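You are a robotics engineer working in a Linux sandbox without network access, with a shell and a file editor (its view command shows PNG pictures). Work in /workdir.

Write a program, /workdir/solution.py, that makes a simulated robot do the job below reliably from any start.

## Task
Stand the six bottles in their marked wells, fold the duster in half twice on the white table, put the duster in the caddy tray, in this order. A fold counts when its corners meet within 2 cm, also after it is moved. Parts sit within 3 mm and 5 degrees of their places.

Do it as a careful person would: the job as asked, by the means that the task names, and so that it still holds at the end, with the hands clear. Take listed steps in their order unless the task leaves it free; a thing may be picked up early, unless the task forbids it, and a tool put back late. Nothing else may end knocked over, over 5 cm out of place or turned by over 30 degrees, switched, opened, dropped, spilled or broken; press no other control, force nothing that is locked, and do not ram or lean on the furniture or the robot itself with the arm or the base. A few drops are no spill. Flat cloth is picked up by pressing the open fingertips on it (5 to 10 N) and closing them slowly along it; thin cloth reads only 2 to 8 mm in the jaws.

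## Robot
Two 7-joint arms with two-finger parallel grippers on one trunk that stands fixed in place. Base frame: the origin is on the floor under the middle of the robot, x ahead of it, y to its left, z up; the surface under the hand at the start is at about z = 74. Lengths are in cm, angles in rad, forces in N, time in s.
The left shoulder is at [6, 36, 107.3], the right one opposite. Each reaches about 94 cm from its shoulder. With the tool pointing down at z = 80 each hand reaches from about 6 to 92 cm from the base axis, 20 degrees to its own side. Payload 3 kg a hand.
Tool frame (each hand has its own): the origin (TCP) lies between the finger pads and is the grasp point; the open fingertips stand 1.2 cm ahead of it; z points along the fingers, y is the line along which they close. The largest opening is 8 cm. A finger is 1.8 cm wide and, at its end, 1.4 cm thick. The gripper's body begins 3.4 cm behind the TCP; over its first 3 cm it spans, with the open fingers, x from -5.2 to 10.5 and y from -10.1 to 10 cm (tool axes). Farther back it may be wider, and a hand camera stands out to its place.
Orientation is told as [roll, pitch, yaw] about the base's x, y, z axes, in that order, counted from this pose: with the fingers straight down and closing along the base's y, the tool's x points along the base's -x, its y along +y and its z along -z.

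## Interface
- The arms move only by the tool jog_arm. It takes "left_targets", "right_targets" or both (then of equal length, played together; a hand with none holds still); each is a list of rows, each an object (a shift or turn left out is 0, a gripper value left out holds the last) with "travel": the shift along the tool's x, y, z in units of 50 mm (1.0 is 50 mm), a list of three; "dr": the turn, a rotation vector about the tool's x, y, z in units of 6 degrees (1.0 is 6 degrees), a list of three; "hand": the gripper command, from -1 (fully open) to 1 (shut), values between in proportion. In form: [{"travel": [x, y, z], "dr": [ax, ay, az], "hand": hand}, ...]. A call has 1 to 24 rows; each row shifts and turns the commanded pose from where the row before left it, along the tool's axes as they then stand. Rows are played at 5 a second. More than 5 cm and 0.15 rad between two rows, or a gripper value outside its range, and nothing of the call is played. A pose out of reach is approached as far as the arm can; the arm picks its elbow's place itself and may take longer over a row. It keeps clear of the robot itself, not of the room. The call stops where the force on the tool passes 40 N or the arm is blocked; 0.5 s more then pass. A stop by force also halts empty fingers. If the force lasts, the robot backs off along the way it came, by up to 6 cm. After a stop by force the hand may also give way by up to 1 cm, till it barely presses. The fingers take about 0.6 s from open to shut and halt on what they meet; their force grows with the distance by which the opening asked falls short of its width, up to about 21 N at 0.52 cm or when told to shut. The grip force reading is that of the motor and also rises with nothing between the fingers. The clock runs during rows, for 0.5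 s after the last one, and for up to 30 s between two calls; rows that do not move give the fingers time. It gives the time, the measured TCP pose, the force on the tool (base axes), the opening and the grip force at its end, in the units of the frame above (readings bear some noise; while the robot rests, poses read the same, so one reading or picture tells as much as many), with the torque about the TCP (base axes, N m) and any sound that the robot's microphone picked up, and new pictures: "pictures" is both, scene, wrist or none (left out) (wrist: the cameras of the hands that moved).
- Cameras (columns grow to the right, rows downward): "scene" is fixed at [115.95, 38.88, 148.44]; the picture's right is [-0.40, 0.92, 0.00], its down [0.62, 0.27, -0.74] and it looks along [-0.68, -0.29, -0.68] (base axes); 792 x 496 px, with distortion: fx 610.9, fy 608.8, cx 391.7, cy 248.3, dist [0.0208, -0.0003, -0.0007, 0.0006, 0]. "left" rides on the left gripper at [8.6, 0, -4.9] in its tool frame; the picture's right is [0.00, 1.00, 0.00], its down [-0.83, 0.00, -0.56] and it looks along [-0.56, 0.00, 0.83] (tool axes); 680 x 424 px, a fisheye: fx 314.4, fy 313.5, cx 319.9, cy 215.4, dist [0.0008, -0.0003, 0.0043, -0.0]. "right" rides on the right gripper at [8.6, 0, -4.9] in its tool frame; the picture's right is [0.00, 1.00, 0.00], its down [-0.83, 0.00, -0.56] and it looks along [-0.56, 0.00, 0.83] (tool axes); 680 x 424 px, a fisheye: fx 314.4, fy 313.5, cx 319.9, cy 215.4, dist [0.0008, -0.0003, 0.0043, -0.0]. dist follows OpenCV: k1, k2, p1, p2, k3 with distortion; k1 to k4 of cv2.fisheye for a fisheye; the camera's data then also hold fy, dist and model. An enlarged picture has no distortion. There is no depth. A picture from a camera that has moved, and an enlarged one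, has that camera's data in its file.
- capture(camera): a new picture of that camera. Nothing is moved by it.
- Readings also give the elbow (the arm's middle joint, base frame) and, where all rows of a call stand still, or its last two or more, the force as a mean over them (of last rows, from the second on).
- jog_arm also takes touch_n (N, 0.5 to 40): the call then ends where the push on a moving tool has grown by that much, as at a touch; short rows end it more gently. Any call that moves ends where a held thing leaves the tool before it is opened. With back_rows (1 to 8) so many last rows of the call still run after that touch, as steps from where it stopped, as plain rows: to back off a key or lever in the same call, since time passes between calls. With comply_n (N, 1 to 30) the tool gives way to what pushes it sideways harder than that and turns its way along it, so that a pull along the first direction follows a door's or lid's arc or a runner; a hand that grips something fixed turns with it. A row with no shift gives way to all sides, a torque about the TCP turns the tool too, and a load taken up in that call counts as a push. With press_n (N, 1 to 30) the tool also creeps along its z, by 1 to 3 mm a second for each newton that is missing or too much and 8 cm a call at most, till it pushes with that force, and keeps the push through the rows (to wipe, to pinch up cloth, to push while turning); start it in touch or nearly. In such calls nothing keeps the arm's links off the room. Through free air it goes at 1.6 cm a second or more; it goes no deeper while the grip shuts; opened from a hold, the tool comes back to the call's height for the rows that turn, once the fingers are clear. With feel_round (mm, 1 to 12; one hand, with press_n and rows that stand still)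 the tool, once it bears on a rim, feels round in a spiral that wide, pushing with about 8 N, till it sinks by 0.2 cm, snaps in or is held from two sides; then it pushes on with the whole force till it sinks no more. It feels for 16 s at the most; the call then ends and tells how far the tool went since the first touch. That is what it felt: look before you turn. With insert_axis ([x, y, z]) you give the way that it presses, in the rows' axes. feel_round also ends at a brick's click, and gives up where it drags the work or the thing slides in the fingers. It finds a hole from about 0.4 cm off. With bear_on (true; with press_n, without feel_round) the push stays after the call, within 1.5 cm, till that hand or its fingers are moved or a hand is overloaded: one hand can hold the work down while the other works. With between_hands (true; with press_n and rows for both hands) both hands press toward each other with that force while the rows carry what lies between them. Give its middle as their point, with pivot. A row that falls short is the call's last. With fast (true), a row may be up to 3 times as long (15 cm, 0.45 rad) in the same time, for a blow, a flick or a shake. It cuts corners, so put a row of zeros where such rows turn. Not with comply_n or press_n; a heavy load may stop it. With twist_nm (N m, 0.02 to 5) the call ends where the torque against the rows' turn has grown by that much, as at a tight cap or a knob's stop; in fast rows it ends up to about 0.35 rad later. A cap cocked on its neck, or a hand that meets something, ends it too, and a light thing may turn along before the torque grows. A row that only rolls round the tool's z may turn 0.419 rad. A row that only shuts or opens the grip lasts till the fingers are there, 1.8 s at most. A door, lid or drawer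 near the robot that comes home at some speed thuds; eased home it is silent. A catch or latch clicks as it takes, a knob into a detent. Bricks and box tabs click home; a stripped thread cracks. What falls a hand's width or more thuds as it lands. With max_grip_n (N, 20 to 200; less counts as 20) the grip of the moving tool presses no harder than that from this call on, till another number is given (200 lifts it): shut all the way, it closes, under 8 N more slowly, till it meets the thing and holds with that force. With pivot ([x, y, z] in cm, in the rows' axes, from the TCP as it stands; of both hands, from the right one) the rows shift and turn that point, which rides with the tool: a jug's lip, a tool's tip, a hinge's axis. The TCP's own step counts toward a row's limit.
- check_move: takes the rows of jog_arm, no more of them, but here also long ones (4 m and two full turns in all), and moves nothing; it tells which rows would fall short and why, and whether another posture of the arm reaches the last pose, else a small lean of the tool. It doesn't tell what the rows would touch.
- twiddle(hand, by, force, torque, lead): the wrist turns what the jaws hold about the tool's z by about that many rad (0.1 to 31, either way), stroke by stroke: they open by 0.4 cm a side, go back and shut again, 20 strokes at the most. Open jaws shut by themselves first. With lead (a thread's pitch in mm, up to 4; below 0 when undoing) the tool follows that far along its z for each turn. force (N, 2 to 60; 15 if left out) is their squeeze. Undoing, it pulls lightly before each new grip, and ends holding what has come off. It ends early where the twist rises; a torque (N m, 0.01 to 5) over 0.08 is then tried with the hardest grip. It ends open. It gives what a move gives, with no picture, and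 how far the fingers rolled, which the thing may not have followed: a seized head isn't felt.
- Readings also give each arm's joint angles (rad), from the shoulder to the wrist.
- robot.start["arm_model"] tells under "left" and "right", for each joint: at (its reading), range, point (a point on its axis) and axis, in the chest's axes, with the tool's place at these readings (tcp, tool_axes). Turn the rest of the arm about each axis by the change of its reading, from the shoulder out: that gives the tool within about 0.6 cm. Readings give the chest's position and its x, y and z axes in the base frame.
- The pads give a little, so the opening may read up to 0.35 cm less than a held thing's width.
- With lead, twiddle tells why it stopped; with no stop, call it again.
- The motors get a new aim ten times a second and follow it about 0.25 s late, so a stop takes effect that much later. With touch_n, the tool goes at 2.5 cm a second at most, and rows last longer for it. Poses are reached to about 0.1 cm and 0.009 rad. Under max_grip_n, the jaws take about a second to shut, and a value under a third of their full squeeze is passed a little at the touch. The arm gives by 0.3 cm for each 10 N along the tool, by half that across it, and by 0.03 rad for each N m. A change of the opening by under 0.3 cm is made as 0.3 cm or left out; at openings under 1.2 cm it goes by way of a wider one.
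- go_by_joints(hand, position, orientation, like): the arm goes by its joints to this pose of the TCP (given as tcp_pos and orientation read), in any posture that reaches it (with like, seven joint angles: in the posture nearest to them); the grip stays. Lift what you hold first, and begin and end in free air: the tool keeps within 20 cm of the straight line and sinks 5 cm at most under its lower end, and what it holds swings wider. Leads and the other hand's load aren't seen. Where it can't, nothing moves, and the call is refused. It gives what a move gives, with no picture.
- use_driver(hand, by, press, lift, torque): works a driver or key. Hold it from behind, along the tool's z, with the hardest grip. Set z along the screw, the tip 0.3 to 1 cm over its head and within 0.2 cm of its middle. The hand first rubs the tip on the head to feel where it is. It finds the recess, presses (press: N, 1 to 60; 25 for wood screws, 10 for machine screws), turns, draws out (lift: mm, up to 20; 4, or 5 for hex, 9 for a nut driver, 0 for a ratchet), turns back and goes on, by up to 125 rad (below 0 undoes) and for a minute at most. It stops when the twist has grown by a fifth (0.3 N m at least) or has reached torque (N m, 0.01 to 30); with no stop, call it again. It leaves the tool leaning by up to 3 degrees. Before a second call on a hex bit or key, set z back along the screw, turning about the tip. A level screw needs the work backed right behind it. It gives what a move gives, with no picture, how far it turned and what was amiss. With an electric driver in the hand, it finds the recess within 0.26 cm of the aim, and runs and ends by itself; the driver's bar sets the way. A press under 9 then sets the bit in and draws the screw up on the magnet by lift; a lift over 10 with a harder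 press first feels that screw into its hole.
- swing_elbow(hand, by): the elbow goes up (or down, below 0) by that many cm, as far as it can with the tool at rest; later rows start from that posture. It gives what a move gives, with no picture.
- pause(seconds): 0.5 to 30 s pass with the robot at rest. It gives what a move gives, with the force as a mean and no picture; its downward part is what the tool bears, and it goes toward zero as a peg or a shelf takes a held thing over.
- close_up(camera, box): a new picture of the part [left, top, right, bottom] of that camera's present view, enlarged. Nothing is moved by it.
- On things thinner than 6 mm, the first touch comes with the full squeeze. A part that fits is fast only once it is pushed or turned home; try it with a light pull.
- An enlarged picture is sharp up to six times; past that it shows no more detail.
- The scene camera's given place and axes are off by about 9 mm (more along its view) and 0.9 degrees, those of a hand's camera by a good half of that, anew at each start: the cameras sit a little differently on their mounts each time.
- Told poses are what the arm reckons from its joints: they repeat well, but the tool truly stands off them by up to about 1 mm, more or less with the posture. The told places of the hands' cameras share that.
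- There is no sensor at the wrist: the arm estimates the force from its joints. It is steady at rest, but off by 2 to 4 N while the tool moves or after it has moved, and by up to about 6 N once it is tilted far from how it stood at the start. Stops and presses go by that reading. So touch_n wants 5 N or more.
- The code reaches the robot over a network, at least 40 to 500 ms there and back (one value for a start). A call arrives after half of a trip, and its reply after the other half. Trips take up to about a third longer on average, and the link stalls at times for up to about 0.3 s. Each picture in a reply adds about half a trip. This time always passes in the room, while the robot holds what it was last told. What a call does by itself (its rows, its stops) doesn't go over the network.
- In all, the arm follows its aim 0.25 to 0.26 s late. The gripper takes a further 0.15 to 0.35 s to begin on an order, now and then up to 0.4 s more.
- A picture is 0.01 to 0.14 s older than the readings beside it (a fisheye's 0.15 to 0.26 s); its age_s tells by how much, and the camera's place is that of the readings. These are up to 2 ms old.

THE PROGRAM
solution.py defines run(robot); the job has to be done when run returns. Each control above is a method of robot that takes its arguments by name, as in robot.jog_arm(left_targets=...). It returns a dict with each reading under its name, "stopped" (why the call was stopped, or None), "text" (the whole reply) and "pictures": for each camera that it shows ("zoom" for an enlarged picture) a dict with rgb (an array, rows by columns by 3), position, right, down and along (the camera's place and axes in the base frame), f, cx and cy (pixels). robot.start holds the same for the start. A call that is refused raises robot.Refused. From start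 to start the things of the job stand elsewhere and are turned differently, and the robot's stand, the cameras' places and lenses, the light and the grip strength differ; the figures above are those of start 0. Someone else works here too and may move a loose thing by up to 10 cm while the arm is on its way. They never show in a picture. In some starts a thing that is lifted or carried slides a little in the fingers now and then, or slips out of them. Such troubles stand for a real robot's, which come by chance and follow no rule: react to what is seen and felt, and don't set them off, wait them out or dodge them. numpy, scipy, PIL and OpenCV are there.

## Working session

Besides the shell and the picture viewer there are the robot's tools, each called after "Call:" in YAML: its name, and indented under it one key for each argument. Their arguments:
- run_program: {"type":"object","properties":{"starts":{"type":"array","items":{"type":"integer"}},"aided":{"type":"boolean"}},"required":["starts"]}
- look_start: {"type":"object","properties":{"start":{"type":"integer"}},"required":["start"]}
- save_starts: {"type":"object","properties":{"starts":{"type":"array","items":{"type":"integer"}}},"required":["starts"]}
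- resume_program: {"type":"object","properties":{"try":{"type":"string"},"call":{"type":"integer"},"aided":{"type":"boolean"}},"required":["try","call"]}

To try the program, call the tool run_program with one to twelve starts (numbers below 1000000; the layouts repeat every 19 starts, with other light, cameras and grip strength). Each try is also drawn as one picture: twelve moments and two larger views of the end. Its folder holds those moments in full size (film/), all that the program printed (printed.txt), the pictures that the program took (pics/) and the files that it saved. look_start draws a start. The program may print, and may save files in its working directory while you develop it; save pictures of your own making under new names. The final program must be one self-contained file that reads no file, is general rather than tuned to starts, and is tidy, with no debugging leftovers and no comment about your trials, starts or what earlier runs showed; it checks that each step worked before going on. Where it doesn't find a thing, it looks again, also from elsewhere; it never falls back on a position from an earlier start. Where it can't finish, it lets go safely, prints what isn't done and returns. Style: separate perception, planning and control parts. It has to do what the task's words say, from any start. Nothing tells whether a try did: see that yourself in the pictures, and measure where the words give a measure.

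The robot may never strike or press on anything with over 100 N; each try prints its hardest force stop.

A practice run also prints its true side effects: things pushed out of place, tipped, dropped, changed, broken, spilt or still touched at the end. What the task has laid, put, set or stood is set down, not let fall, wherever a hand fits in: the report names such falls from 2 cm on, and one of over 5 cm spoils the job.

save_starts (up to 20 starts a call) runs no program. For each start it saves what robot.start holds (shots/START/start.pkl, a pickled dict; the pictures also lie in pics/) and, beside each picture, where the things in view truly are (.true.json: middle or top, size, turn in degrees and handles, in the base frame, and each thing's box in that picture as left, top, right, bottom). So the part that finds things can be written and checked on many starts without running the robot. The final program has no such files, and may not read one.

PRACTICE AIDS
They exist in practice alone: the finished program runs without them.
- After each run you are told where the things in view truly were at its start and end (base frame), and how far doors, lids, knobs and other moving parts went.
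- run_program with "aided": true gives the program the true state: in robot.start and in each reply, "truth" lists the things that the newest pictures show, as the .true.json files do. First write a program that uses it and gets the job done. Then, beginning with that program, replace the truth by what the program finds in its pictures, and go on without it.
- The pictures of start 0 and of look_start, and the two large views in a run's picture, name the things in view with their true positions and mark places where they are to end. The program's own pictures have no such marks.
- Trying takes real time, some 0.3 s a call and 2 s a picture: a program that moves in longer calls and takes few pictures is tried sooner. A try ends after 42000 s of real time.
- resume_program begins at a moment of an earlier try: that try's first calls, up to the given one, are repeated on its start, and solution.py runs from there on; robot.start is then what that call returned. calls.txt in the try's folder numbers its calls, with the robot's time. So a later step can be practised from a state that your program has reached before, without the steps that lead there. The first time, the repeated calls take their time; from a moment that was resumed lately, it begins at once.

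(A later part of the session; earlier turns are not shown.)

```bash
cd /workdir && sed -n 1,420p src/d_ctl.py
```

```text
# ======================================================================================
# Control
# ======================================================================================

class Setback(Exception):
    """A step did not work; the caller may look again and repeat it."""


class OutOfReach(Setback):
    """A hand did not get to its pose."""


def grip_row(opening):
    return {"hand": 1 - float(opening) / 4}


def move_row(shift, by):
    """A row for a shift and a turn, both in the tool's axes."""
    return {"travel": (shift / 5).tolist(), "dr": (np.degrees(by) / 6).tolist()}


def yaw_of(axes):
    """The hand's yaw, within the range through which the left wrist can turn."""
    upright = righting(-axes[:, 2]) @ axes
    return (heading(-upright[:, 0]) + 4.1) % (2 * math.pi) - 4.1


class Arms:
    """Moves the hands through poses and keeps the newest readings."""

    REST = {"left": Pose(np.array([50.0, 34.0, 106.0]), FINGERS_DOWN),
            "right": Pose(np.array([48.0, -38.0, 112.0]), FINGERS_DOWN)}

    def __init__(self, robot):
        self.robot, self.state = robot, robot.start

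    def pose(self, hand="left"):
        axes = Rotation.from_euler("xyz", self.state[hand + "_orientation"]).as_matrix()
        return Pose(np.array(self.state[hand + "_tcp_pos"], float), axes @ FINGERS_DOWN)

    def gap(self, hand="left"):
        return self.state[hand + "_finger_gap"]

    def miss(self, pose, hand):
        shift, by = step_between(self.pose(hand), pose)
        return max(length(shift), 10 * length(by))

    def play(self, rows, **options):
        """Play rows for each hand; returns why that was stopped, or None."""
        for first in range(0, max(map(len, rows.values())), 24):
            targets = {hand + "_targets": own[first:first + 24] for hand, own in rows.items()}
            try:
                self.state = self.robot.jog_arm(**targets, **options)
            except self.robot.Refused as refusal:
                raise Setback(f"a move was refused: {refusal}") from refusal
            if self.state["stopped"]:
                break
        return self.state["stopped"]

    def rows(self, paths, step, opening=None):
        """Rows that take the hands through their poses together, by step cm at most."""
        rows, now = {hand: [] for hand in paths}, {hand: self.pose(hand) for hand in paths}
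        grip = {} if opening is None else grip_row(opening)
        for goals in zip(*paths.values()):
            legs = {hand: step_between(now[hand], goal) for hand, goal in zip(paths, goals)}
            count = max(int(max(length(shift) / step, length(by) / 0.14)) + 1
                        for shift, by in legs.values())
            for hand, (shift, by) in legs.items():
                shift, by = shift / count, by / count
                rows[hand] += [{**move_row(shift @ turn(i * by), by), **grip} for i in range(count)]
            now = dict(zip(paths, goals))
        return rows

    def follow(self, paths, step=4.5, opening=None, within=0.5):
        """Take hands through poses and make sure that they arrive."""
        for _ in range(3):
            stopped = self.play(self.rows(paths, step, opening))
            if stopped and "left the tool" not in stopped:
                raise Setback("a move was stopped: " + stopped)
            if all(self.miss(path[-1], hand) < within for hand, path in paths.items()):
                return
            if stopped:
                raise Setback("the hand lost what it held")
            paths = {hand: path[-1:] for hand, path in paths.items()}
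        raise OutOfReach("a pose was out of reach")

    def move(self, *path, hand="left", **options):
        self.follow({hand: path}, **options)

    def feel(self, pose, step, force=6):
        """Move gently; tells whether something was touched."""
        return bool(self.play(self.rows({"left": [pose]}, step), touch_n=force))

    def grip(self, opening, hands=("left",)):
        self.play({hand: [grip_row(opening)] for hand in hands})

    def rise(self, z, hand="left"):
        pose = self.pose(hand)
        if pose.place[2] < z - 0.3:
            self.move(Pose(at_height(pose.place, z), pose.axes), hand=hand, within=3)

    def route(self, pose, z):
        """Poses that lead to a pose, no lower than z and the way round that the wrist can turn."""
        now = self.pose()
        up, down = ([Pose(at_height(end.place, z), end.axes)] if end.place[2] < z - 0.1 else []
                    for end in (now, pose))
        first, last = yaw_of(now.axes), yaw_of(pose.axes)
        height = max(z, now.place[2], pose.place[2])
        turning = [Pose(at_height(now.place + share * (pose.place - now.place), height),
                        hand_axes(first + share * (last - first)))
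                   for share in (1 / 3, 2 / 3) if abs(last - first) > 2.0]
        return [*up, *turning, *down, pose]

    def travel(self, pose, z, **options):
        self.move(*self.route(pose, z), **options)

    def can_follow(self, path):
        rows = [move_row(*step_between(now, goal)) for now, goal in zip([self.pose(), *path], path)]
        try:
            return "fall short" not in self.robot.check_move(left_targets=rows)["text"]
        except self.robot.Refused:
            return False

    def twisted(self, hand="left"):
        """Whether the upper arm has rolled into a posture from which it reaches less."""
        return abs(self.state[hand + "_joint angles"][2]) > 0.8

    def rest(self, hand="left"):
        """Put a hand high up on its own side, with its elbow above."""
        goal = self.REST[hand]
        self.rise(goal.place[2] - 3, hand)
        with contextlib.suppress(OutOfReach):
            self.move(goal, hand=hand, within=3)
        if self.twisted(hand) or self.miss(goal, hand) > 3:
            with contextlib.suppress(self.robot.Refused):
                self.state = self.robot.go_by_joints(
                    hand=hand, position=goal.place.tolist(), orientation=[0.0, 0.0, 0.0],
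                    like=list(self.robot.start[hand + "_joint angles"]))

    def picture(self):
        self.play({"left": [{}] * 3}, pictures="wrist")
        return self.state["pictures"]["left"]


class Workplace:
    """What is known of the table and the things on it, and the looks that keep it fresh."""

    def __init__(self, arms):
        self.arms, self.reach = arms, Reach(arms.state, "left")
        self.mount, self.table = np.zeros(6), NOMINAL_TABLE
        self.caddy = self.edge = None
        self.loose, self.seated = {}, set()

    @property
    def over_bottles(self):
        return self.table + CADDY_FLOOR + TALLEST + FINGERTIP + 2

    def unseated(self):
        return [kind for kind in KINDS if kind not in self.seated]

    def missing(self):
        return [kind for kind in self.unseated() if kind not in self.loose]

    def planner(self, kind):
        bottles = [*self.loose.values(), *map(self.caddy.seated, self.seated)]
        others = [bottle for bottle in bottles if bottle.kind != kind]
        return Planner(self.reach, self.caddy, self.edge, others)

    def look(self, pose=None):
        """A view from where the hand is, or from about this pose."""
        if pose is not None:
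            try:
                self.arms.travel(pose, self.over_bottles + 5, within=3)
            except OutOfReach:
                self.arms.rest()
                with contextlib.suppress(OutOfReach):
                    self.arms.travel(pose, self.over_bottles + 5, within=3)
        return View(self.arms.picture(), self.mount)

    def locate_caddy(self):
        """Find the caddy by its empty wells; returns the view."""
        rim = self.table + CADDY_HEIGHT
        for x, y in ((45, 32), (42, 15), (45, 45), (60, 25)):
            view = self.look(viewpoint([x, y, rim + 38], -QUARTER, 0.45))
            caddy = find_caddy(view, rim, self.unseated())
            if caddy is not None:
                self.caddy = caddy._replace(rim=rim)
                return view
        raise Setback("the caddy was not found")

    def update_caddy(self):
        if len(self.seated) > 3:
            self.check_wells()
        else:
            self.locate_caddy()

    def calibrate(self):
        """Look at the wells from several sides to learn the camera's mounting and their place."""
        for height in (21, 23, 20):
            pictures = [self.locate_caddy().picture]
            wells = self.caddy.point(0, WELL_ROW) + height * UP
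            for eye, yaw, pitch in (((14, 0, 0), -math.pi, 0.6), ((0, 1, 0), -QUARTER, 0.1),
                                    ((0, 18, -4), -QUARTER, 1.0), ((-12, 0, 0), 0.0, 0.6)):
                pictures.append(self.look(viewpoint(wells + eye, yaw, pitch)).picture)
            result = calibrate(pictures, self.caddy)
            if result is not None:
                self.mount, self.caddy = result
                self.table = self.caddy.rim - CADDY_HEIGHT
                return
        raise Setback("the views of the wells do not agree")

    def survey(self):
        """Look along the table's left side for its edge and for the bottles that are not seated."""
        side = self.caddy.point(0, WELL_ROW)[1] + 24 if self.edge is None else self.edge + 10
        xs, ys, views = np.arange(18, 102, 0.2), np.arange(side - 55, side - 5, 0.2), []
        for yaw, eyes in ((-QUARTER, ((38, 0), (57, 0), (75, 0))),
                          (0.0, ((25, -22), (55, -22), (28, -38)))):
            views += [self.look(viewpoint([x, side + y, self.table + 28], yaw)) for x, y in eyes]
            found = [find_standing(views, kind, self.table, xs, ys) for kind in self.unseated()]
            self.loose = {bottle.kind: bottle for bottle in found if bottle is not None}
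            if not self.missing():
                break
        edges = [find_table_edge(view, self.table, side - 20) for view in views[:3]]
        edges = [edge for edge in edges if edge is not None]
        self.edge = float(np.median(edges)) if edges else self.edge
        if self.edge is None:
            raise Setback("the table's edge was not found")
        if self.missing():
            self.check_wells()
        for kind in self.missing():
            self.search(views, kind, np.arange(18, 102, 0.3), self.edge + np.arange(-45, 2, 0.3))

    def search(self, views, kind, xs, ys):
        bottle = find_astray(views, kind, xs, ys, self.table + np.arange(1, 6, 0.35))
        if bottle is not None:
            self.loose[kind] = settled(views, bottle, self.caddy)

    def examine(self, kind):
        """Look closely, from three sides, for a bottle near where it was last seen."""
        x, y, _ = middle_of(self.loose.pop(kind))
        height, beside, behind = 22, np.clip(x, 44, 67), np.clip(x - 15, 30, 68)
        z, pitch = self.table + height, max(math.atan2(x - behind, height), 0.2)
        poses = [viewpoint([beside - 9, y + 8, z], -QUARTER, 0.4),
                 viewpoint([beside + 9, y + 8, z], -QUARTER, 0.4),
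                 viewpoint([behind, y, z], 0.0, pitch)]
        self.search([self.look(pose) for pose in poses], kind, span(x, 13, 0.3), span(y, 13, 0.3))
        if kind not in self.loose:
            raise Setback(f"the {kind.name} bottle is no longer where it was")

    def check_wells(self):
        """See where the caddy now is and which bottles stand in its wells."""
        kinds, confirmed = [kind for kind in KINDS if kind not in self.loose], set()
        for ahead in (0, -8, 8):
            eye = self.caddy.point(ahead, WELL_ROW + 18) + 19 * UP
            view = self.look(viewpoint(eye, self.caddy.yaw - QUARTER, 0.8))
            if len(self.seated) > 3:
                self.caddy = find_filled_caddy(view, self.caddy, self.seated) or self.caddy
            for kind in kinds:
                wanted = self.caddy.seated(kind)
                bottle, seen = fit_bottle(view, wanted, [AHEAD, LEFT])
                if seen > 0.55 and length(bottle.top - wanted.top) < 0.7:
                    confirmed.add(kind)
            if confirmed >= self.seated:
                break
        self.seated = confirmed


class BottleWork:
    """Stands the bottles in their wells, one after the other, with the left hand."""

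    CARRYING_STEP = 2.5

    def __init__(self, arms, place):
        self.arms, self.place = arms, place
        self.bottle = self.hand = None  # the held bottle as last seen, and the hand's pose then

    def approach(self, pose):
        """The way to a point just short of a pose, along the fingers."""
        hover = shifted(pose, -7.2 * pose.axes[:, 2])
        return self.arms.route(hover, self.place.over_bottles + 10 * length(pose.axes[:2, 2]))

    def reach_in(self, pose):
        self.arms.move(shifted(pose, -5 * pose.axes[:, 2]))
        if self.arms.feel(pose, 0.5, force=8) and self.arms.miss(pose, "left") > 0.5:
            raise Setback("the hand met something on its way to a bottle")

    def withdraw(self):
        pose = self.arms.pose()
        self.arms.move(shifted(pose, -7.2 * pose.axes[:, 2]), step=3, within=2)

    def sight(self, kind, grasp):
        """Look at a standing bottle and its neighbours from above; the corrected grasp, or None."""
        place = self.place
        self.arms.move(*self.approach(grasp.pose), opening=grasp.opening)
        view, before = place.look(), place.loose[kind]
        x, y, floor = foot_of(before)
        bottle = find_standing([view], kind, floor, span(x, 1.5, 0.15), span(y, 1.5, 0.15))
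        if bottle is None:
            place.examine(kind)
            bottle = place.loose[kind]
            if length(bottle.top - before.top) > 0.5:
                return None
            self.arms.move(*self.approach(grasp.pose))
        place.loose[kind] = bottle
        for other, known in place.loose.items():
            if other != kind and other.hue is not None and not has_fallen(known):
                place.loose[other] = find_standing([view], other, place.table, span(x, 12, 0.15),
                                                   span(y, 12, 0.15)) or known
        pose = shifted(grasp.pose, bottle.top - before.top)
        return pose if place.planner(kind).clearance(pose, grasp.opening) > 0.1 else None

    def holds(self, kind):
        """Whether the fingers are shut on the bottle's body or cap."""
        return 2 * cap_radius(kind) - 0.5 < self.arms.gap() < 2 * kind.radius + 0.1

    def take(self, kind, pose):
        """Grasp a bottle, note how it then sits in the fingers and bring it in from the edge."""
        arms, place = self.arms, self.place
        self.reach_in(pose)
        arms.grip(0)
        if not self.holds(kind):
            raise Setback(f"the fingers missed the {kind.name} bottle")
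        self.bottle, self.hand = place.loose.pop(kind), arms.pose()
        if has_fallen(self.bottle):
            self.bottle = gripped(self.bottle, self.hand)
        else:
            bottle, seen = fit_bottle(place.look(), self.bottle, [AHEAD, LEFT],
                                      [0.05 * AHEAD, 0.05 * LEFT], (10, 5, 2, 2))
            self.bottle = bottle if seen > 0.5 else self.bottle
        inward = place.planner(kind).way_inward(self.bottle, self.hand)
        raised = shifted(self.hand, OFF_TABLE * UP)
        arms.move(raised, raised, shifted(raised, inward), step=self.CARRYING_STEP, within=1.5)

    def holding(self, goal, yaw, above=0.0):
        """The pose that holds the bottle at a goal, or above it."""
        return shifted(placing(self.bottle, self.hand, goal, yaw), above * UP)

    def carry(self, goal, yaw):
        """Carry the bottle to above a goal, high enough to clear the others if it slides."""
        pose = self.holding(goal, yaw, self.place.over_bottles - surface_points(goal)[:, 2].min())
        self.arms.travel(pose, pose.place[2], step=self.CARRYING_STEP)

    def inspect(self):
        """See how the bottle now sits in the fingers; returns the view."""
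        view, hand, kind = self.place.look(), self.arms.pose(), self.bottle.kind
        bottle = find_held(view, carried(self.bottle, self.hand, hand), hand)
        if bottle is None or not self.holds(kind):
            raise Setback(f"the {kind.name} bottle is not properly in the fingers")
        self.bottle, self.hand = bottle, hand
        return view

    def let_go(self):
        self.arms.grip(opening_for(self.bottle.kind))
        self.bottle = None
        self.withdraw()

    def set_aside(self):
        """Stand or lay the held bottle on a free spot, where it is easily taken anew."""
        arms, place, kind = self.arms, self.place, self.bottle.kind
        planner = place.planner(kind)
        _, goal, yaw = planner.setting_aside(self.bottle, self.hand)
        inward = planner.way_inward(goal, self.holding(goal, yaw))
        raised = self.holding(goal, yaw, OFF_TABLE + 1)
        self.carry(goal._replace(top=goal.top + inward), yaw)
        arms.move(shifted(raised, inward), raised, step=self.CARRYING_STEP)
        if not has_fallen(self.bottle):
            with contextlib.suppress(Setback):
                self.inspect()
        if not arms.feel(self.holding(goal, yaw, 0.6), 0.5):
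            arms.feel(self.holding(goal, yaw, -1.5), 0.15)
        self.let_go()
        place.loose[kind] = goal
        arms.rest()

    def set_down_here(self):
        pose = self.arms.pose()
        self.arms.feel(Pose(at_height(pose.place, self.place.table), pose.axes), 0.3)
        self.let_go()

    def lower_into_well(self, rim, search):
        """Lower the bottle till it stands in its well, trying aside if it meets the rim."""
        arms = self.arms
        for aside in (0 * UP, AHEAD, -AHEAD, LEFT, -LEFT):
            aim = shifted(rim, search * aside)
            arms.move(shifted(aim, 1.0 * UP), step=2)
            touched = any(arms.feel(shifted(aim, height * UP), 0.2)
                          for height in (0.6, 0.3, -WELL_DEPTH - 0.7))
            sunk = aim.place[2] - arms.pose().place[2]
            if touched and sunk > WELL_DEPTH - 0.8:
                return self.holds(self.bottle.kind)
            if abs(sunk) > 0.4:
                break
        return False

    def insert(self):
        """Carry the held bottle to its well and stand it there."""
        place, kind = self.place, self.bottle.kind
        for attempt in range(4):
            yaw, expected = place.caddy.yaw, place.caddy.well(kind)
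            self.carry(standing(kind, expected + 5.5 * direction(yaw)), yaw)
            well = fit_well(self.inspect(), kind, expected)
            if well is None:
                place.update_caddy()
                continue
            place.caddy = place.caddy.moved(well - expected)
            seat = self.holding(place.caddy.seated(kind), yaw)
            if place.planner(kind).clearance(seat, opening_for(kind)) < 0.05:
                raise Setback(f"the {kind.name} bottle has shifted too much in the fingers")
            self.carry(standing(kind, well), yaw)
            if self.lower_into_well(shifted(seat, WELL_DEPTH * UP), 0.12 + 0.05 * attempt):
                place.seated.add(kind)
                self.let_go()
                return
            if is_on_cap(kind, self.arms.gap()):
                break
        raise Setback(f"the {kind.name} bottle does not go into its well")

    def move_standing(self):
        """Seat the standing bottle that is best taken next, or bring it nearer; False if none."""
        options = []
```

```bash
cd /workdir && sed -n 421,900p src/d_ctl.py; cat src/z_debug.py; cat src/t25.py src/t24.py src/ed.py
```

```text
        for kind, bottle in self.place.loose.items():
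            if not has_fallen(bottle):
                grasp, seats_it = self.place.planner(kind).standing_grasp(bottle)
                if grasp.pose is not None:
                    rank = grasp.cost + 1.5 * kind.height + 0.01 * bottle.top[0]
                    options.append((rank, kind, grasp, seats_it))
        if not options:
            return False
        _, kind, grasp, seats_it = min(options, key=lambda option: option[0])
        pose = self.sight(kind, grasp)
        if pose is not None:
            self.take(kind, pose)
            if seats_it:
                self.insert()
            else:
                self.set_aside()
        return True

    def rescue_grasp(self, kind):
        """A grasp by which a fallen bottle can be taken and set aside, or None."""
        bottle, planner = self.place.loose[kind], self.place.planner(kind)
        if not has_fallen(bottle):
            return None
        for grasp in planner.fallen_grasps(bottle)[:12]:
            if (planner.setting_aside(gripped(bottle, grasp.pose), grasp.pose)[0] < 7
                    and self.arms.can_follow([*self.approach(grasp.pose), grasp.pose])):
                return grasp
        return None

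    def pick_up(self, kind):
        """Stand a fallen bottle up, or lay it where that can be done; False if it can't be had."""
        if self.rescue_grasp(kind) is None:
            return False
        self.place.examine(kind)
        grasp = self.rescue_grasp(kind)
        if grasp is not None:
            self.arms.move(*self.approach(grasp.pose), opening=grasp.opening)
            self.take(kind, grasp.pose)
            self.set_aside()
        return True

    def nudge(self, kind):
        """Push a fallen bottle toward where it can be taken; False if that can't be done."""
        arms, place = self.arms, self.place
        place.examine(kind)
        if not has_fallen(place.loose[kind]) or self.rescue_grasp(kind) is not None:
            return True
        for begin, end in itertools.islice(place.planner(kind).nudges(place.loose[kind]), 20):
            if arms.can_follow([*self.approach(begin), begin, end]):
                arms.move(*self.approach(begin), opening=0)
                self.reach_in(begin)
                arms.feel(end, 0.4, force=10)
                self.withdraw()
                place.update_caddy()
                return True
        return False

    def recover(self):
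        """Set down what is still held and take the hand away."""
        for set_down in (self.set_aside, self.set_down_here):
            if self.bottle is not None and self.holds(self.bottle.kind):
                with contextlib.suppress(Setback):
                    set_down()
        self.bottle = None
        self.arms.grip(max(self.arms.gap(), 4))
        self.arms.rest()

    def attempt(self):
        arms, place = self.arms, self.place
        place.survey()
        for _ in range(5 * len(KINDS)):
            if arms.twisted():
                arms.rest()
            fallen = [kind for kind, bottle in place.loose.items() if has_fallen(bottle)]
            if not (any(map(self.pick_up, fallen)) or self.move_standing()
                    or any(map(self.nudge, fallen))):
                break
        place.check_wells()
        if place.missing():
            raise Setback(f"the {place.missing()[0].name} bottle was not found")
        if place.unseated():
            raise Setback(f"the {place.unseated()[0].name} bottle can't be grasped")


class DusterWork:
    """Folds the duster twice and lays it in the tray, going by how it is seen to lie."""

    STEPS = ("the first fold", "the second fold", "putting the duster in the tray")

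    def __init__(self, arms, place):
        self.arms, self.place = arms, place
        self.steps_done = 0
        self.spot = None  # where to look for the duster first

    def find(self, height, z=0.2):
        """Look down on the duster where it should lie, and elsewhere if it isn't there."""
        place = self.place
        spots = list(self.spot + np.array([(0, 0), (-12, 8), (12, 8), (0, -12), (-25, 0)]))
        for _ in range(len(spots) + 2):
            x, y = spots.pop(0) if spots else self.spot
            eye = [max(x - 0.35 * height, 28), y, place.table + height]
            cloth = find_duster(place.look(viewpoint(eye, 0.0, 0.45)), place.table + z)
            if cloth is not None:
                self.spot = cloth.middle()[:2]
                if cloth.whole and length(self.spot - [x, y]) < 8:
                    return cloth
                spots.insert(0, self.spot)
        raise Setback("the duster was not found")

    def holds(self, hand):
        return 0.08 < self.arms.gap(hand) < 2

    def check_hold(self, hands=("left",)):
        if not all(map(self.holds, hands)):
            raise Setback("the duster is not in the fingers")

    def both(self, *path, **options):
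        self.arms.follow({hand: [poses[hand] for poses in path] for hand in SIDES}, **options)

    def pinch(self):
        """Press the open fingertips on the cloth and close them slowly along it."""
        arms = self.arms
        for _ in range(4):
            arms.play({hand: [{}] * 4 for hand in SIDES}, press_n=PINCH_FORCE)
            if min(arms.state[hand + "_force"][2] for hand in SIDES) > PINCH_FORCE - 3:
                break
        for _ in range(4):
            count = max(2, round(1.5 * max(map(arms.gap, SIDES))))
            shares = np.r_[np.linspace(1, 0, count + 1)[1:], 0, 0]
            rows = {hand: [grip_row(share * arms.gap(hand)) for share in shares] for hand in SIDES}
            if not arms.play(rows, press_n=PINCH_FORCE):
                break
        self.check_hold(SIDES)

    def fold_first(self, cloth):
        """Pinch the middle line with both hands, lift it and lay the duster down doubled."""
        arms, table = self.arms, self.place.table
        middle, yaw, _ = cloth.box()
        for hand, pose in pinch_poses(middle, yaw, table + 33).items():
            arms.move(pose, hand=hand, opening=PINCH_OPENING)
        self.both(pinch_poses(middle, yaw, table + 10))
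        again = find_duster(self.place.look(), table + 0.2)
        if again is None or length(again.corners() - cloth.corners())[:2].min() > 1.2:
            raise Setback("the duster is no longer where it was")
        self.both(pinch_poses(middle, yaw, table + 2))
        self.pinch()
        path = first_fold_path(self.place.edge, table)
        self.both(pinch_poses(middle, yaw, table + 17), path[0], step=2)
        self.check_hold(SIDES)
        self.both(*path[1:], step=1.5)
        self.check_hold(SIDES)
        arms.grip(PINCH_OPENING, SIDES)
        self.both({hand: shifted(pose, 14 * UP) for hand, pose in path[-1].items()}, step=2.5)
        arms.rest("right")

    def clamp(self, cloth):
        """Close the fingers, one above and one below, on what overhangs the table's edge."""
        arms, table, edge = self.arms, self.place.table, self.place.edge
        end = cloth.end("left")
        if end is None or not 0.3 < end[1] - edge < 5:
            raise Setback("the duster does not overhang the table's edge as it should")
        x, y = end[0], max(end[1] - 2.2, edge + CLAMP_ROOM)
        arms.rest()
        arms.travel(fingertips_at(x, edge + 8, table + 14, 0.8), table + 14, opening=7)
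        arms.move(fingertips_at(x, edge + 6, table + 0.1, QUARTER))
        arms.move(fingertips_at(x, y, table + 0.1, QUARTER), step=1.5)
        arms.play({"left": [grip_row(gap) for gap in (5, 4, 3.2, 2.5, 1.9, 1.3, 0)]})
        self.check_hold()
        return x, y

    def let_go(self, away):
        """Open the fingers while drawing them off the cloth's end."""
        pose = self.arms.pose()
        drawing = move_row((1.5 * away + 0.5 * UP) @ pose.axes / 4, np.zeros(3))
        self.arms.play({"left": [{**drawing, **grip_row(gap)} for gap in (1.5, 3, 4.5, 6)]})
        self.arms.move(*(shifted(pose, 3 * away + z * UP) for z in (6, 13)), step=3, within=2)

    def lower_end(self, expected):
        """The middle of the strip's end that lies on the table while the other end is held."""
        self.check_hold()
        cloth = find_duster(self.place.look(), self.place.table + 0.2)
        end = None if cloth is None else cloth.end("right")
        return expected if end is None or length(end - expected) > 3 else end

    def fold_second(self, cloth):
        """Clamp the strip's left end, draw it out and lay it over onto the right end."""
        arms, table, edge = self.arms, self.place.table, self.place.edge
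        lower = cloth.end("right")
        if lower is None:
            raise Setback("the strip's right end was not seen")
        x, y = self.clamp(cloth)
        in_fingers = DUSTER_SIDE - (y - lower[1])
        wanted, drawn = edge + OVERHANG + 0.45 - DUSTER_SIDE / 2, edge + 7.0
        arms.move(fingertips_at(x, y + 1.3, table + 3, 1.25),
                  fingertips_at(x, edge + 4, table + 9, 0.4),
                  fingertips_at(x, drawn, table + 13), step=2)
        lower = self.lower_end(np.array([lower[0], drawn + in_fingers - 22.5]))
        for _ in range(2):
            short = wanted - lower[1]
            if short < 0.25:
                break
            drawn += short
            arms.move(fingertips_at(x, drawn, table + 13), step=1)
            lower = self.lower_end(lower + [0, short])
        over, y = lower[0], lower[1] + in_fingers + 0.9
        arms.move(fingertips_at(x, edge + 1, table + 13.3),
                  fingertips_at(over, edge - 3.5, table + 10),
                  fingertips_at(over, y + 1.5, table + 5.5),
                  fingertips_at(over, y, table + 2.5), step=1.7)
        self.check_hold()
        self.let_go(-LEFT)

    def put_in_tray(self, cloth):
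        """Clamp the second crease, which overhangs, and trail the duster into the tray."""
        arms, place = self.arms, self.place
        table, edge = place.table, place.edge
        x, _ = self.clamp(cloth)
        path = tray_path(place.caddy, table)
        arms.move(fingertips_at(x, edge + 0.5, table + 4, 1.25),
                  fingertips_at(x, edge, table + 11, 0.4),
                  fingertips_at(x, edge - 2, table + 17), step=2.5)
        self.check_hold()
        arms.move(path[0], step=2.5)
        self.check_hold()
        arms.move(*path[1:], step=1.7, within=1)
        self.check_hold()
        self.let_go(-direction(place.caddy.yaw))

    def recover(self):
        """Lay down what is still held and take the hands away."""
        arms, place = self.arms, self.place
        poses = {hand: arms.pose(hand) for hand in SIDES if self.holds(hand)}
        lifted = {hand: pose for hand, pose in poses.items() if pose.place[2] > place.table + 5}
        if lifted:
            middle = np.mean([pose.place for pose in lifted.values()], 0)
            for x, height in ((74, 22), (66, 5)):
                shift = [x, place.edge - 22, place.table + height] - middle
                paths = {hand: [shifted(pose, shift)] for hand, pose in lifted.items()}
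                with contextlib.suppress(Setback):
                    arms.follow(paths, step=2, within=2)
        arms.grip(5, SIDES)
        arms.rest("right")
        arms.rest("left")

    def attempt(self):
        place = self.place
        if self.spot is None:
            self.spot = np.array([70, place.edge - 28])
        cloth = self.find(36)
        if cloth.is_spread():
            self.steps_done = 0
            self.fold_first(cloth)
            self.spot = np.array([64, place.edge - 11])
            cloth = self.find(32)
        if cloth.is_folded(0.5, 1):
            self.steps_done = 1
            self.fold_second(cloth)
            self.spot = np.array([64, place.edge - 4])
            cloth = self.find(26)
        if not cloth.is_folded(0.5, 0.5):
            raise Setback("the duster lies neither flat nor neatly folded")
        self.steps_done = 2
        if not self.in_tray(cloth):
            place.check_wells()
            self.put_in_tray(cloth)
            self.spot = place.caddy.point(0, TRAY_MIDDLE)[:2]
            cloth = self.find(26, CADDY_FLOOR + 0.4)
        if not (self.in_tray(cloth) and cloth.is_folded(0.5, 0.5)):
            raise Setback("the duster does not lie folded in the tray")
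        self.steps_done = 3

    def in_tray(self, cloth):
        return self.place.caddy.in_tray(cloth.corners(), 0.7).all()


def persist(work):
    """Attempt a piece of work till it succeeds, making things safe after each setback."""
    reasons = []
    while True:
        try:
            return work.attempt()
        except Setback as setback:
            print("Setback:", setback)
            reasons.append(str(setback))
            work.recover()
            if len(reasons) >= 12 or reasons.count(str(setback)) >= 4:
                raise


def run(robot):
    arms = Arms(robot)
    place = Workplace(arms)
    duster = DusterWork(arms, place)
    try:
        arms.rest("right")
        place.calibrate()
        persist(BottleWork(arms, place))
        persist(duster)
        place.check_wells()
        arms.rest("left")
    except Setback as setback:
        print(f"Giving up, as {setback}.")
    undone = [f"standing the {kind.name} bottle in its well" for kind in place.unseated()]
    undone += duster.STEPS[duster.steps_done:]
    if undone:
        print(f"Not done: {', '.join(undone)}.")
    else:
        print("Done: the bottles stand in their wells and the folded duster lies in the tray.")


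# ---- development hooks
np.set_printoptions(precision=2, suppress=True, linewidth=160)
NAMES=dict(zip(KINDS,['wood oil bottle','door cleaner bottle','navy paint bottle','grey paint bottle','cherry stain bottle','wood glue bottle']))
import builtins
def print(*a):
    if str(a[0]).startswith(('Done','Giving','Setback','Not done')): builtins.print(*a)
    with open('log.txt','a') as f: builtins.print(*a,file=f)
G={'truth':{},'n':0,'arms':None}
def _truth(reply):
    t=reply.get('truth') or []
    if isinstance(t,dict): t=t['things']
    return {x['name']:x for x in t}
def _wrap(owner,name,after):
    f=getattr(owner,name) if not isinstance(owner,dict) else owner[name]
    def g(*a,**k):
        r=f(*a,**k); after(r,*a,**k); return r
    if isinstance(owner,dict): owner[name]=g
    else: setattr(owner,name,g)
def _t(): return f"[{G['arms'].state['time_s']:.0f}]"
_wrap(Arms,'__init__',lambda r,s,robot:G.update(arms=s))
_wrap(Arms,'picture',lambda r,s:G['truth'].update(_truth(s.state)))
_wrap(Arms,'play',lambda r,s,rows,**k:r and 'as much as was asked' not in r and print(_t(),'  stop',r[:90],s.pose().place,s.state['left_force'],s.gap()))
def _err(b):
    t=G['truth'].get(NAMES[b.kind])
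    return '' if t is None else f"err {(b.top+foot_of(b))/2-t['centre']} tilt {t.get('tilt')}"
_wrap(Workplace,'calibrate',lambda r,s:print(_t(),'mount',s.mount[:3],s.mount[3:]*100,np.array(s.caddy),G['truth'].get('care caddy',{}).get('centre')))
def _survey(r,s):
    print(_t(),'survey edge',s.edge,s.arms.state['left_joint angles'])
    for b in s.loose.values(): print('   ',b.kind.name,middle_of(b),b.axis,_err(b))
_wrap(Workplace,'survey',_survey)
_wrap(BottleWork,'sight',lambda r,s,k,g:print(_t(),'sight',k.name,r and (r.place,'yaw',round(yaw_of(r.axes),2),'z',r.axes[:,2]),_err(s.place.loose[k])))
_wrap(Workplace,'examine',lambda r,s,k:print(_t(),'examined',k.name,middle_of(s.loose[k]),s.loose[k].axis,_err(s.loose[k])))
_wrap(BottleWork,'rescue_grasp',lambda r,s,k:print(_t(),'rescue',k.name,r and (round(r.cost,1),r.pose.place,round(yaw_of(r.pose.axes),2),r.pose.axes[:,2],round(r.opening,1))))
_wrap(BottleWork,'nudge',lambda r,s,k:print(_t(),'nudged',r,G.get('stroke')))
_wrap(Arms,'can_follow',lambda r,s,p:G.update(stroke=(p[-2].place,p[-1].place,round(yaw_of(p[-1].axes),2),p[-1].axes[:,2])))
_wrap(Arms,'can_follow',lambda r,s,p:r or print(_t(),'  cannot follow',p[-1].place,round(yaw_of(p[-1].axes),2),p[-1].axes[:,2]))
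_wrap(BottleWork,'take',lambda r,s,k,g:print(_t(),'took',k.name,(s.bottle.top-s.hand.place)@s.hand.axes,(foot_of(s.bottle)-s.hand.place)@s.hand.axes,s.arms.gap(),_err(s.bottle)))
_wrap(Planner,'way_inward',lambda r,s,b,h:print(_t(),'inward',r[:2],'to',round(s.edge-middle_of(b)[1]-r[1],1)))
_wrap(Arms,'rest',lambda r,s,h='left':print(_t(),'rest',h,s.pose(h).place,s.state[h+'_joint angles']))
_wrap(Workplace,'check_wells',lambda r,s:print(_t(),'wells',len(s.seated),np.array(s.caddy)))
_wrap(BottleWork,'set_aside',lambda r,s:print(_t(),'set aside',middle_of(list(s.place.loose.values())[-1]),list(s.place.loose.values())[-1].axis))
_wrap(BottleWork,'lower_into_well',lambda r,s,rim,search:print(_t(),'lowered',r,s.arms.pose().place-rim.place))
_si=Setback.__init__
def _sb(s,*a):
    Exception.__init__(s,*a); print(_t(),'SETBACK',a,[(G['arms'].pose(h).place,G['arms'].state[h+'_joint angles'],G['arms'].gap(h)) for h in SIDES])
Setback.__init__=_sb
def _held(r,view,e,hand):
    if r is not None: print(_t(),'held dtop',(r.top-e.top)@hand.axes,'dfoot',(foot_of(r)-foot_of(e))@hand.axes,_err(r),G['arms'].gap())
_wrap(globals(),'find_held',_held)
_wrap(Arms,'feel',lambda r,s,p,*a,**k:r and (s.pose().place-p.place)[2]>1.3 and print(_t(),'  HIT',s.pose().place-p.place))
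def _true_cloth():
    d=G['truth'].get('duster')
    if not d: return ''
    c=np.array(d['own_corners']); k=lambda i,j: round(float(length(c[i]-c[j])),1)
    return f"\n      true {c.tolist()} top {d['top_z']} AB {k(0,1)} CD {k(2,3)} AD {k(0,3)} BC {k(1,2)} AC {k(0,2)} BD {k(1,3)}"
_wrap(DusterWork,'find',lambda r,s,*a:print(_t(),'cloth',r.corners()[:,:2].round(1).tolist(),r.sides(),r.end('left'),r.end('right'),'area',round(cv2.contourArea(r.points[:,:2].astype(np.float32))),_true_cloth()))
_wrap(DusterWork,'lower_end',lambda r,s,e:print(_t(),'lower end',r,e,s.arms.pose().place,s.arms.gap(),_true_cloth()))
def _fd(r,view,z,**k):
    if view.place[2]<90 and r is not None and G['arms'].gap()>3: print(_t(),'low look',r.corners()[:,:2].round(1).tolist())
_wrap(globals(),'find_duster',_fd)
_wrap(DusterWork,'pinch',lambda r,s:print(_t(),'pinched',[(s.arms.pose(h).place,s.arms.gap(h)) for h in SIDES]))
_wrap(DusterWork,'clamp',lambda r,s,*a:print(_t(),'clamped',s.arms.pose().place,s.arms.gap(),s.arms.state['left_force']))
_run=run
def run(robot):
    import traceback
    try: _run(robot)
    except Exception:
        print(traceback.format_exc()); builtins.print(traceback.format_exc()[-300:])
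from t9 import *
import json
run='046_start104'; m=mount_of(run); k=KINDS[3]
fs=[f for f in sorted(glob.glob(f'../runs/{run}/pics/*left.png'))[9:] if abs(json.load(open(f[:-4]+'.json'))['position'][2]-102)<1][:6]
views=[View(load(f),m) for f in fs]; print([f[-12:-9] for f in fs])
f0=S.fit_in_views
def spy(views,b):
    r=f0(views,b); print('cand',middle_of(b).round(1),b.axis.round(2),[bottle_likeness(v,bottle_colours(v,k),k,b.top[None],b.axis,False).round(2)[0] for v in views],r and [round(fit_bottle(v,r,[0.1*AHEAD,0.1*LEFT],[],(2,2))[1],2) for v in views]); spy.found.append(r); return None
spy.found=[]; S.fit_in_views=spy
find_astray(views,k,np.arange(18,102,.3),28.04+np.arange(-45,2,.3),74.02+np.arange(1,6,.35))
b=lying(k,np.array([80.8,18.8,0]),74,direction(0))
ims=[]
for f,v in zip(fs,views):
    im=cv2.imread(f)
    for p,c in ((np.array([56.05,-18.63,75.68]),(0,0,255)),(middle_of(b),(0,255,0))): cv2.circle(im,tuple(v.project(p).astype(int).tolist()),22,c,1)
    ims.append(im)
cv2.imwrite('../tmp/a.png',np.vstack([np.hstack(ims[i:i+2]) for i in (0,2,4)]))
from t9 import *
import json,time,importlib.util
sp=importlib.util.spec_from_file_location('old','/workdir/tmp/old_solution.py'); O=importlib.util.module_from_spec(sp); sp.loader.exec_module(O)
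num=lambda s:np.array(s.split(),float)
for run in ('039_start22','039_start26','039_start30','039_start35','041_start24','043_start19003','043_start9513','039_start24'):
    m=mount_of(run); text=open(f'../runs/{run}/log.txt').read(); fs=sorted(glob.glob(f'../runs/{run}/pics/*left.png')); P=np.array([json.load(open(f[:-4]+'.json'))['position'] for f in fs])
    trip=[i for i in range(len(fs)-2) if abs(P[i+1,0]-P[i,0]-18)<2 and abs(P[i+1,1]-P[i,1])<1.5 and abs(P[i,2]-96)<2.5 and abs(P[i+2,1]-P[i,1]+8)<2]
    ex=re.findall(r'examined (.*?) \[(.*?)\] \[(.*?)\]',text)
    if run=='039_start24': ex=ex[:2]
    for name,mid,ax in ex:
        k=[k for k in KINDS if k.name==name][0]; mid=num(mid); 
        c=[i for i in trip if abs(P[i+2,1]-mid[1])<7]
        if not c: continue
        i=c[0]; trip=[j for j in trip if j>i]
        views=[View(load(f),m) for f in fs[i:i+3]]; span=np.arange(-13,13,.3); out=f'{run} {fs[i][-12:-9]} {name[:5]} {mid}'
        for M in (O,S):
            t=time.time(); b=M.find_astray(views,k,mid[0]+span,mid[1]+span,74+np.arange(1,6,.35)); out+=f' | {b and (round(float(length(middle_of(b)-mid)),2),round(float(length(b.axis-num(ax))),2))} {time.time()-t:.0f}s'
        print(out,flush=True)
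def sub(f,a,b,n=1):
    s=open('/workdir/src/'+f).read(); assert s.count(a)>=1,(f,a); open('/workdir/src/'+f,'w').write(s.replace(a,b,n))
def between(f,a,b,new):
    s=open('/workdir/src/'+f).read(); i=s.index(a); j=s.index(b,i) if b else len(s); open('/workdir/src/'+f,'w').write(s[:i]+new+s[j:])
A,B,C,D,Z='a_head.py','b_see.py','c_plan.py','d_ctl.py','z_debug.py'
```

```bash
cd /workdir/src && cat t9.py && mkdir -p v7 && cp a_head.py b_see.py c_plan.py d_ctl.py v7/ && cp ../solution.py ../tmp/old_solution.py && time python t25.py; ls ../runs
```

```text
import sys,glob,re; sys.path.insert(0,'/workdir'); import solution as S; from solution import *
from t0 import load
from builtins import print
def mount_of(run):
    m=re.search(r'mount \[(.*?)\] \[(.*?)\]',open(f'../runs/{run}/log.txt').read()); a,b=(np.array(g.split(),float) for g in m.groups()); return np.r_[a,b/100]
def hand_of(p):
    A=np.array([p[k] for k in ('right','down','along')]).T; A=Rotation.from_matrix(A).as_matrix()
    c,s=math.cos(CAMERA_PITCH),math.sin(CAMERA_PITCH)
    T=np.array([[0,1,0],[-c,0,-s],[-s,0,c]]).T; ax=A@T.T
    return Pose(np.array(p['position'])-ax@CAMERA_PLACE,ax)
rings=S.bottle_rings
def full(view,bottle):
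    P,D,B=rings(view,bottle); kind,top,axis=bottle
    front=view.place-top; front=front-(front@axis)*axis; a=math.acos(kind.radius/length(front)); front=unit(front); side=np.cross(axis,front)
    ang=np.linspace(-1.15,1.15,21)[:,None]; out=np.cos(ang)*front+np.sin(ang)*side
    P=[P,foot_of(bottle)+kind.radius*out]; D=[D,np.cross(axis,out)]; B=[B,-axis+0*out]
    d=np.linspace(LABEL_FOOT+0.3,kind.height-0.2,12)[:,None]
    for s in (1,-1):
        o=math.cos(a)*front+s*math.sin(a)*side+0*d
        P.append(top-d*axis+kind.radius*o); D.append(axis+0*d); B.append(o)
    return np.vstack(P),np.vstack(D),np.vstack(B)
if __name__=='__main__':
  tiles=[]
  for run in sys.argv[1:]:
    m=mount_of(run)
    for f in sorted(glob.glob(f'../runs/{run}/pics/*left.png'))[9:]:
        p=load(f); h=hand_of(p)
        if h.axes[2,2]>-0.99 or not(h.place[2]<82 or 90<h.place[2]<93): continue
        v=View(p,m); best=None
        for k in KINDS:
            S.bottle_rings=rings
            e=Bottle(k,h.place+1.8*UP,UP); across,closing,along=h.axes.T
            if bottle_likeness(v,bottle_colours(v,k),k,e.top+grid(np.arange(-.4,.41,.1),np.arange(-.4,.41,.1),0).reshape(-1,3),UP).max()<0.3: continue
            b,s=fit_bottle(v,e,[across,closing],[0.2*closing,0.05*across],(10,6,4,2,2))
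            if s>0.6 and (best is None or s>best[2]): best=(k,b,s,e)
        if best is None: continue
        k,b,s,e=best; out=f'{f[-12:-9]} {k.name[:5]:5} z{h.place[2]:.0f} '
        for model,sh in ((rings,[across,closing]),(full,[across,closing]),(full,[across,closing,along])):
            S.bottle_rings=model; b,s=fit_bottle(v,e,sh,[0.2*closing,0.05*across],(10,6,4,2,2))
            out+=f' | {s:.2f} top{(b.top-e.top)[:2]} foot{foot_of(b)-foot_of(e)}'
        print(out)
['061', '064', '066', '069', '071', '074']
cand [ 21.5 -17.4  74.8] [-0.72 -0.67 -0.2 ] [np.float64(0.0), np.float64(1.0), np.float64(1.0), np.float64(0.33), np.float64(0.0), np.float64(0.0)] None
cand [ 56.1 -18.4  75.9] [-0.16 -0.9   0.4 ] [np.float64(0.95), np.float64(0.34), np.float64(0.0), np.float64(0.66), np.float64(0.0), np.float64(0.66)] [np.float64(0.59), np.float64(0.54), np.float64(0.0), np.float64(0.79), np.float64(0.24), np.float64(0.43)]
cand [80.6 18.8 75.3] [-0.17 -0.98 -0.01] [np.float64(0.0), np.float64(0.49), np.float64(1.0), np.float64(0.0), np.float64(1.0), np.float64(0.0)] [np.float64(0.67), np.float64(0.44), np.float64(0.86), np.float64(0.65), np.float64(1.0), np.float64(0.05)]
cand [ 21.5 -16.2  75. ] [-0.61 -0.78 -0.16] [np.float64(0.0), np.float64(1.0), np.float64(0.96), np.float64(0.35), np.float64(0.0), np.float64(0.0)] None
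cand [ 21.9 -15.4  77.1] [-0.53 -0.63 -0.56] [np.float64(0.0), np.float64(1.0), np.float64(1.0), np.float64(0.0), np.float64(0.0), np.float64(0.0)] None
cand [ 21.6 -17.2  77.1] [-0.48 -0.63 -0.61] [np.float64(0.0), np.float64(1.0), np.float64(1.0), np.float64(0.0), np.float64(0.0), np.float64(0.0)] None
002_start1
003_start0
004_start0
005_start0
006_start0
007_start0
008_start0
009_start0
010_start0
011_start0
012_start0
013_start0
014_start0
015_start0
016_start0
017_start0
018_start0
019_start0
020_start0
021_start0
022_start0
023_start0
024_start0
025_start0
026_start0
027_start0
028_start0
029_start0
030_start11
030_start7
031_start1
031_start13
031_start4
031_start7
032_start21
032_start22
032_start24
032_start26
032_start27
032_start28
032_start30
032_start31
032_start35
032_start37
033_start24
034_start22
035_start37
036_start37
037_start11414
037_start13315
037_start15217
037_start1900
037_start19003
037_start2034
037_start38005
037_start3804
037_start57011
037_start5706
037_start7610
037_start9513
038_start5
039_start22
039_start24
039_start26
039_start30
039_start31
039_start35
040_start30
041_start13315
041_start15217
041_start19003
041_start2034
041_start24
041_start28
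041_start38005
041_start3804
041_start57011
041_start9513
042_start3804
043_start13315
043_start19003
043_start2034
043_start24
043_start28
043_start31
043_start35
043_start37
043_start38005
043_start3804
043_start57011
043_start9513
044_start28
045_start9513
046_start100
046_start101
046_start102
046_start103
046_start104
046_start105
046_start106
046_start107
046_start108
046_start109
046_start110
046_start111
real	0m24.226s
user	0m23.557s
sys	0m0.406s
```

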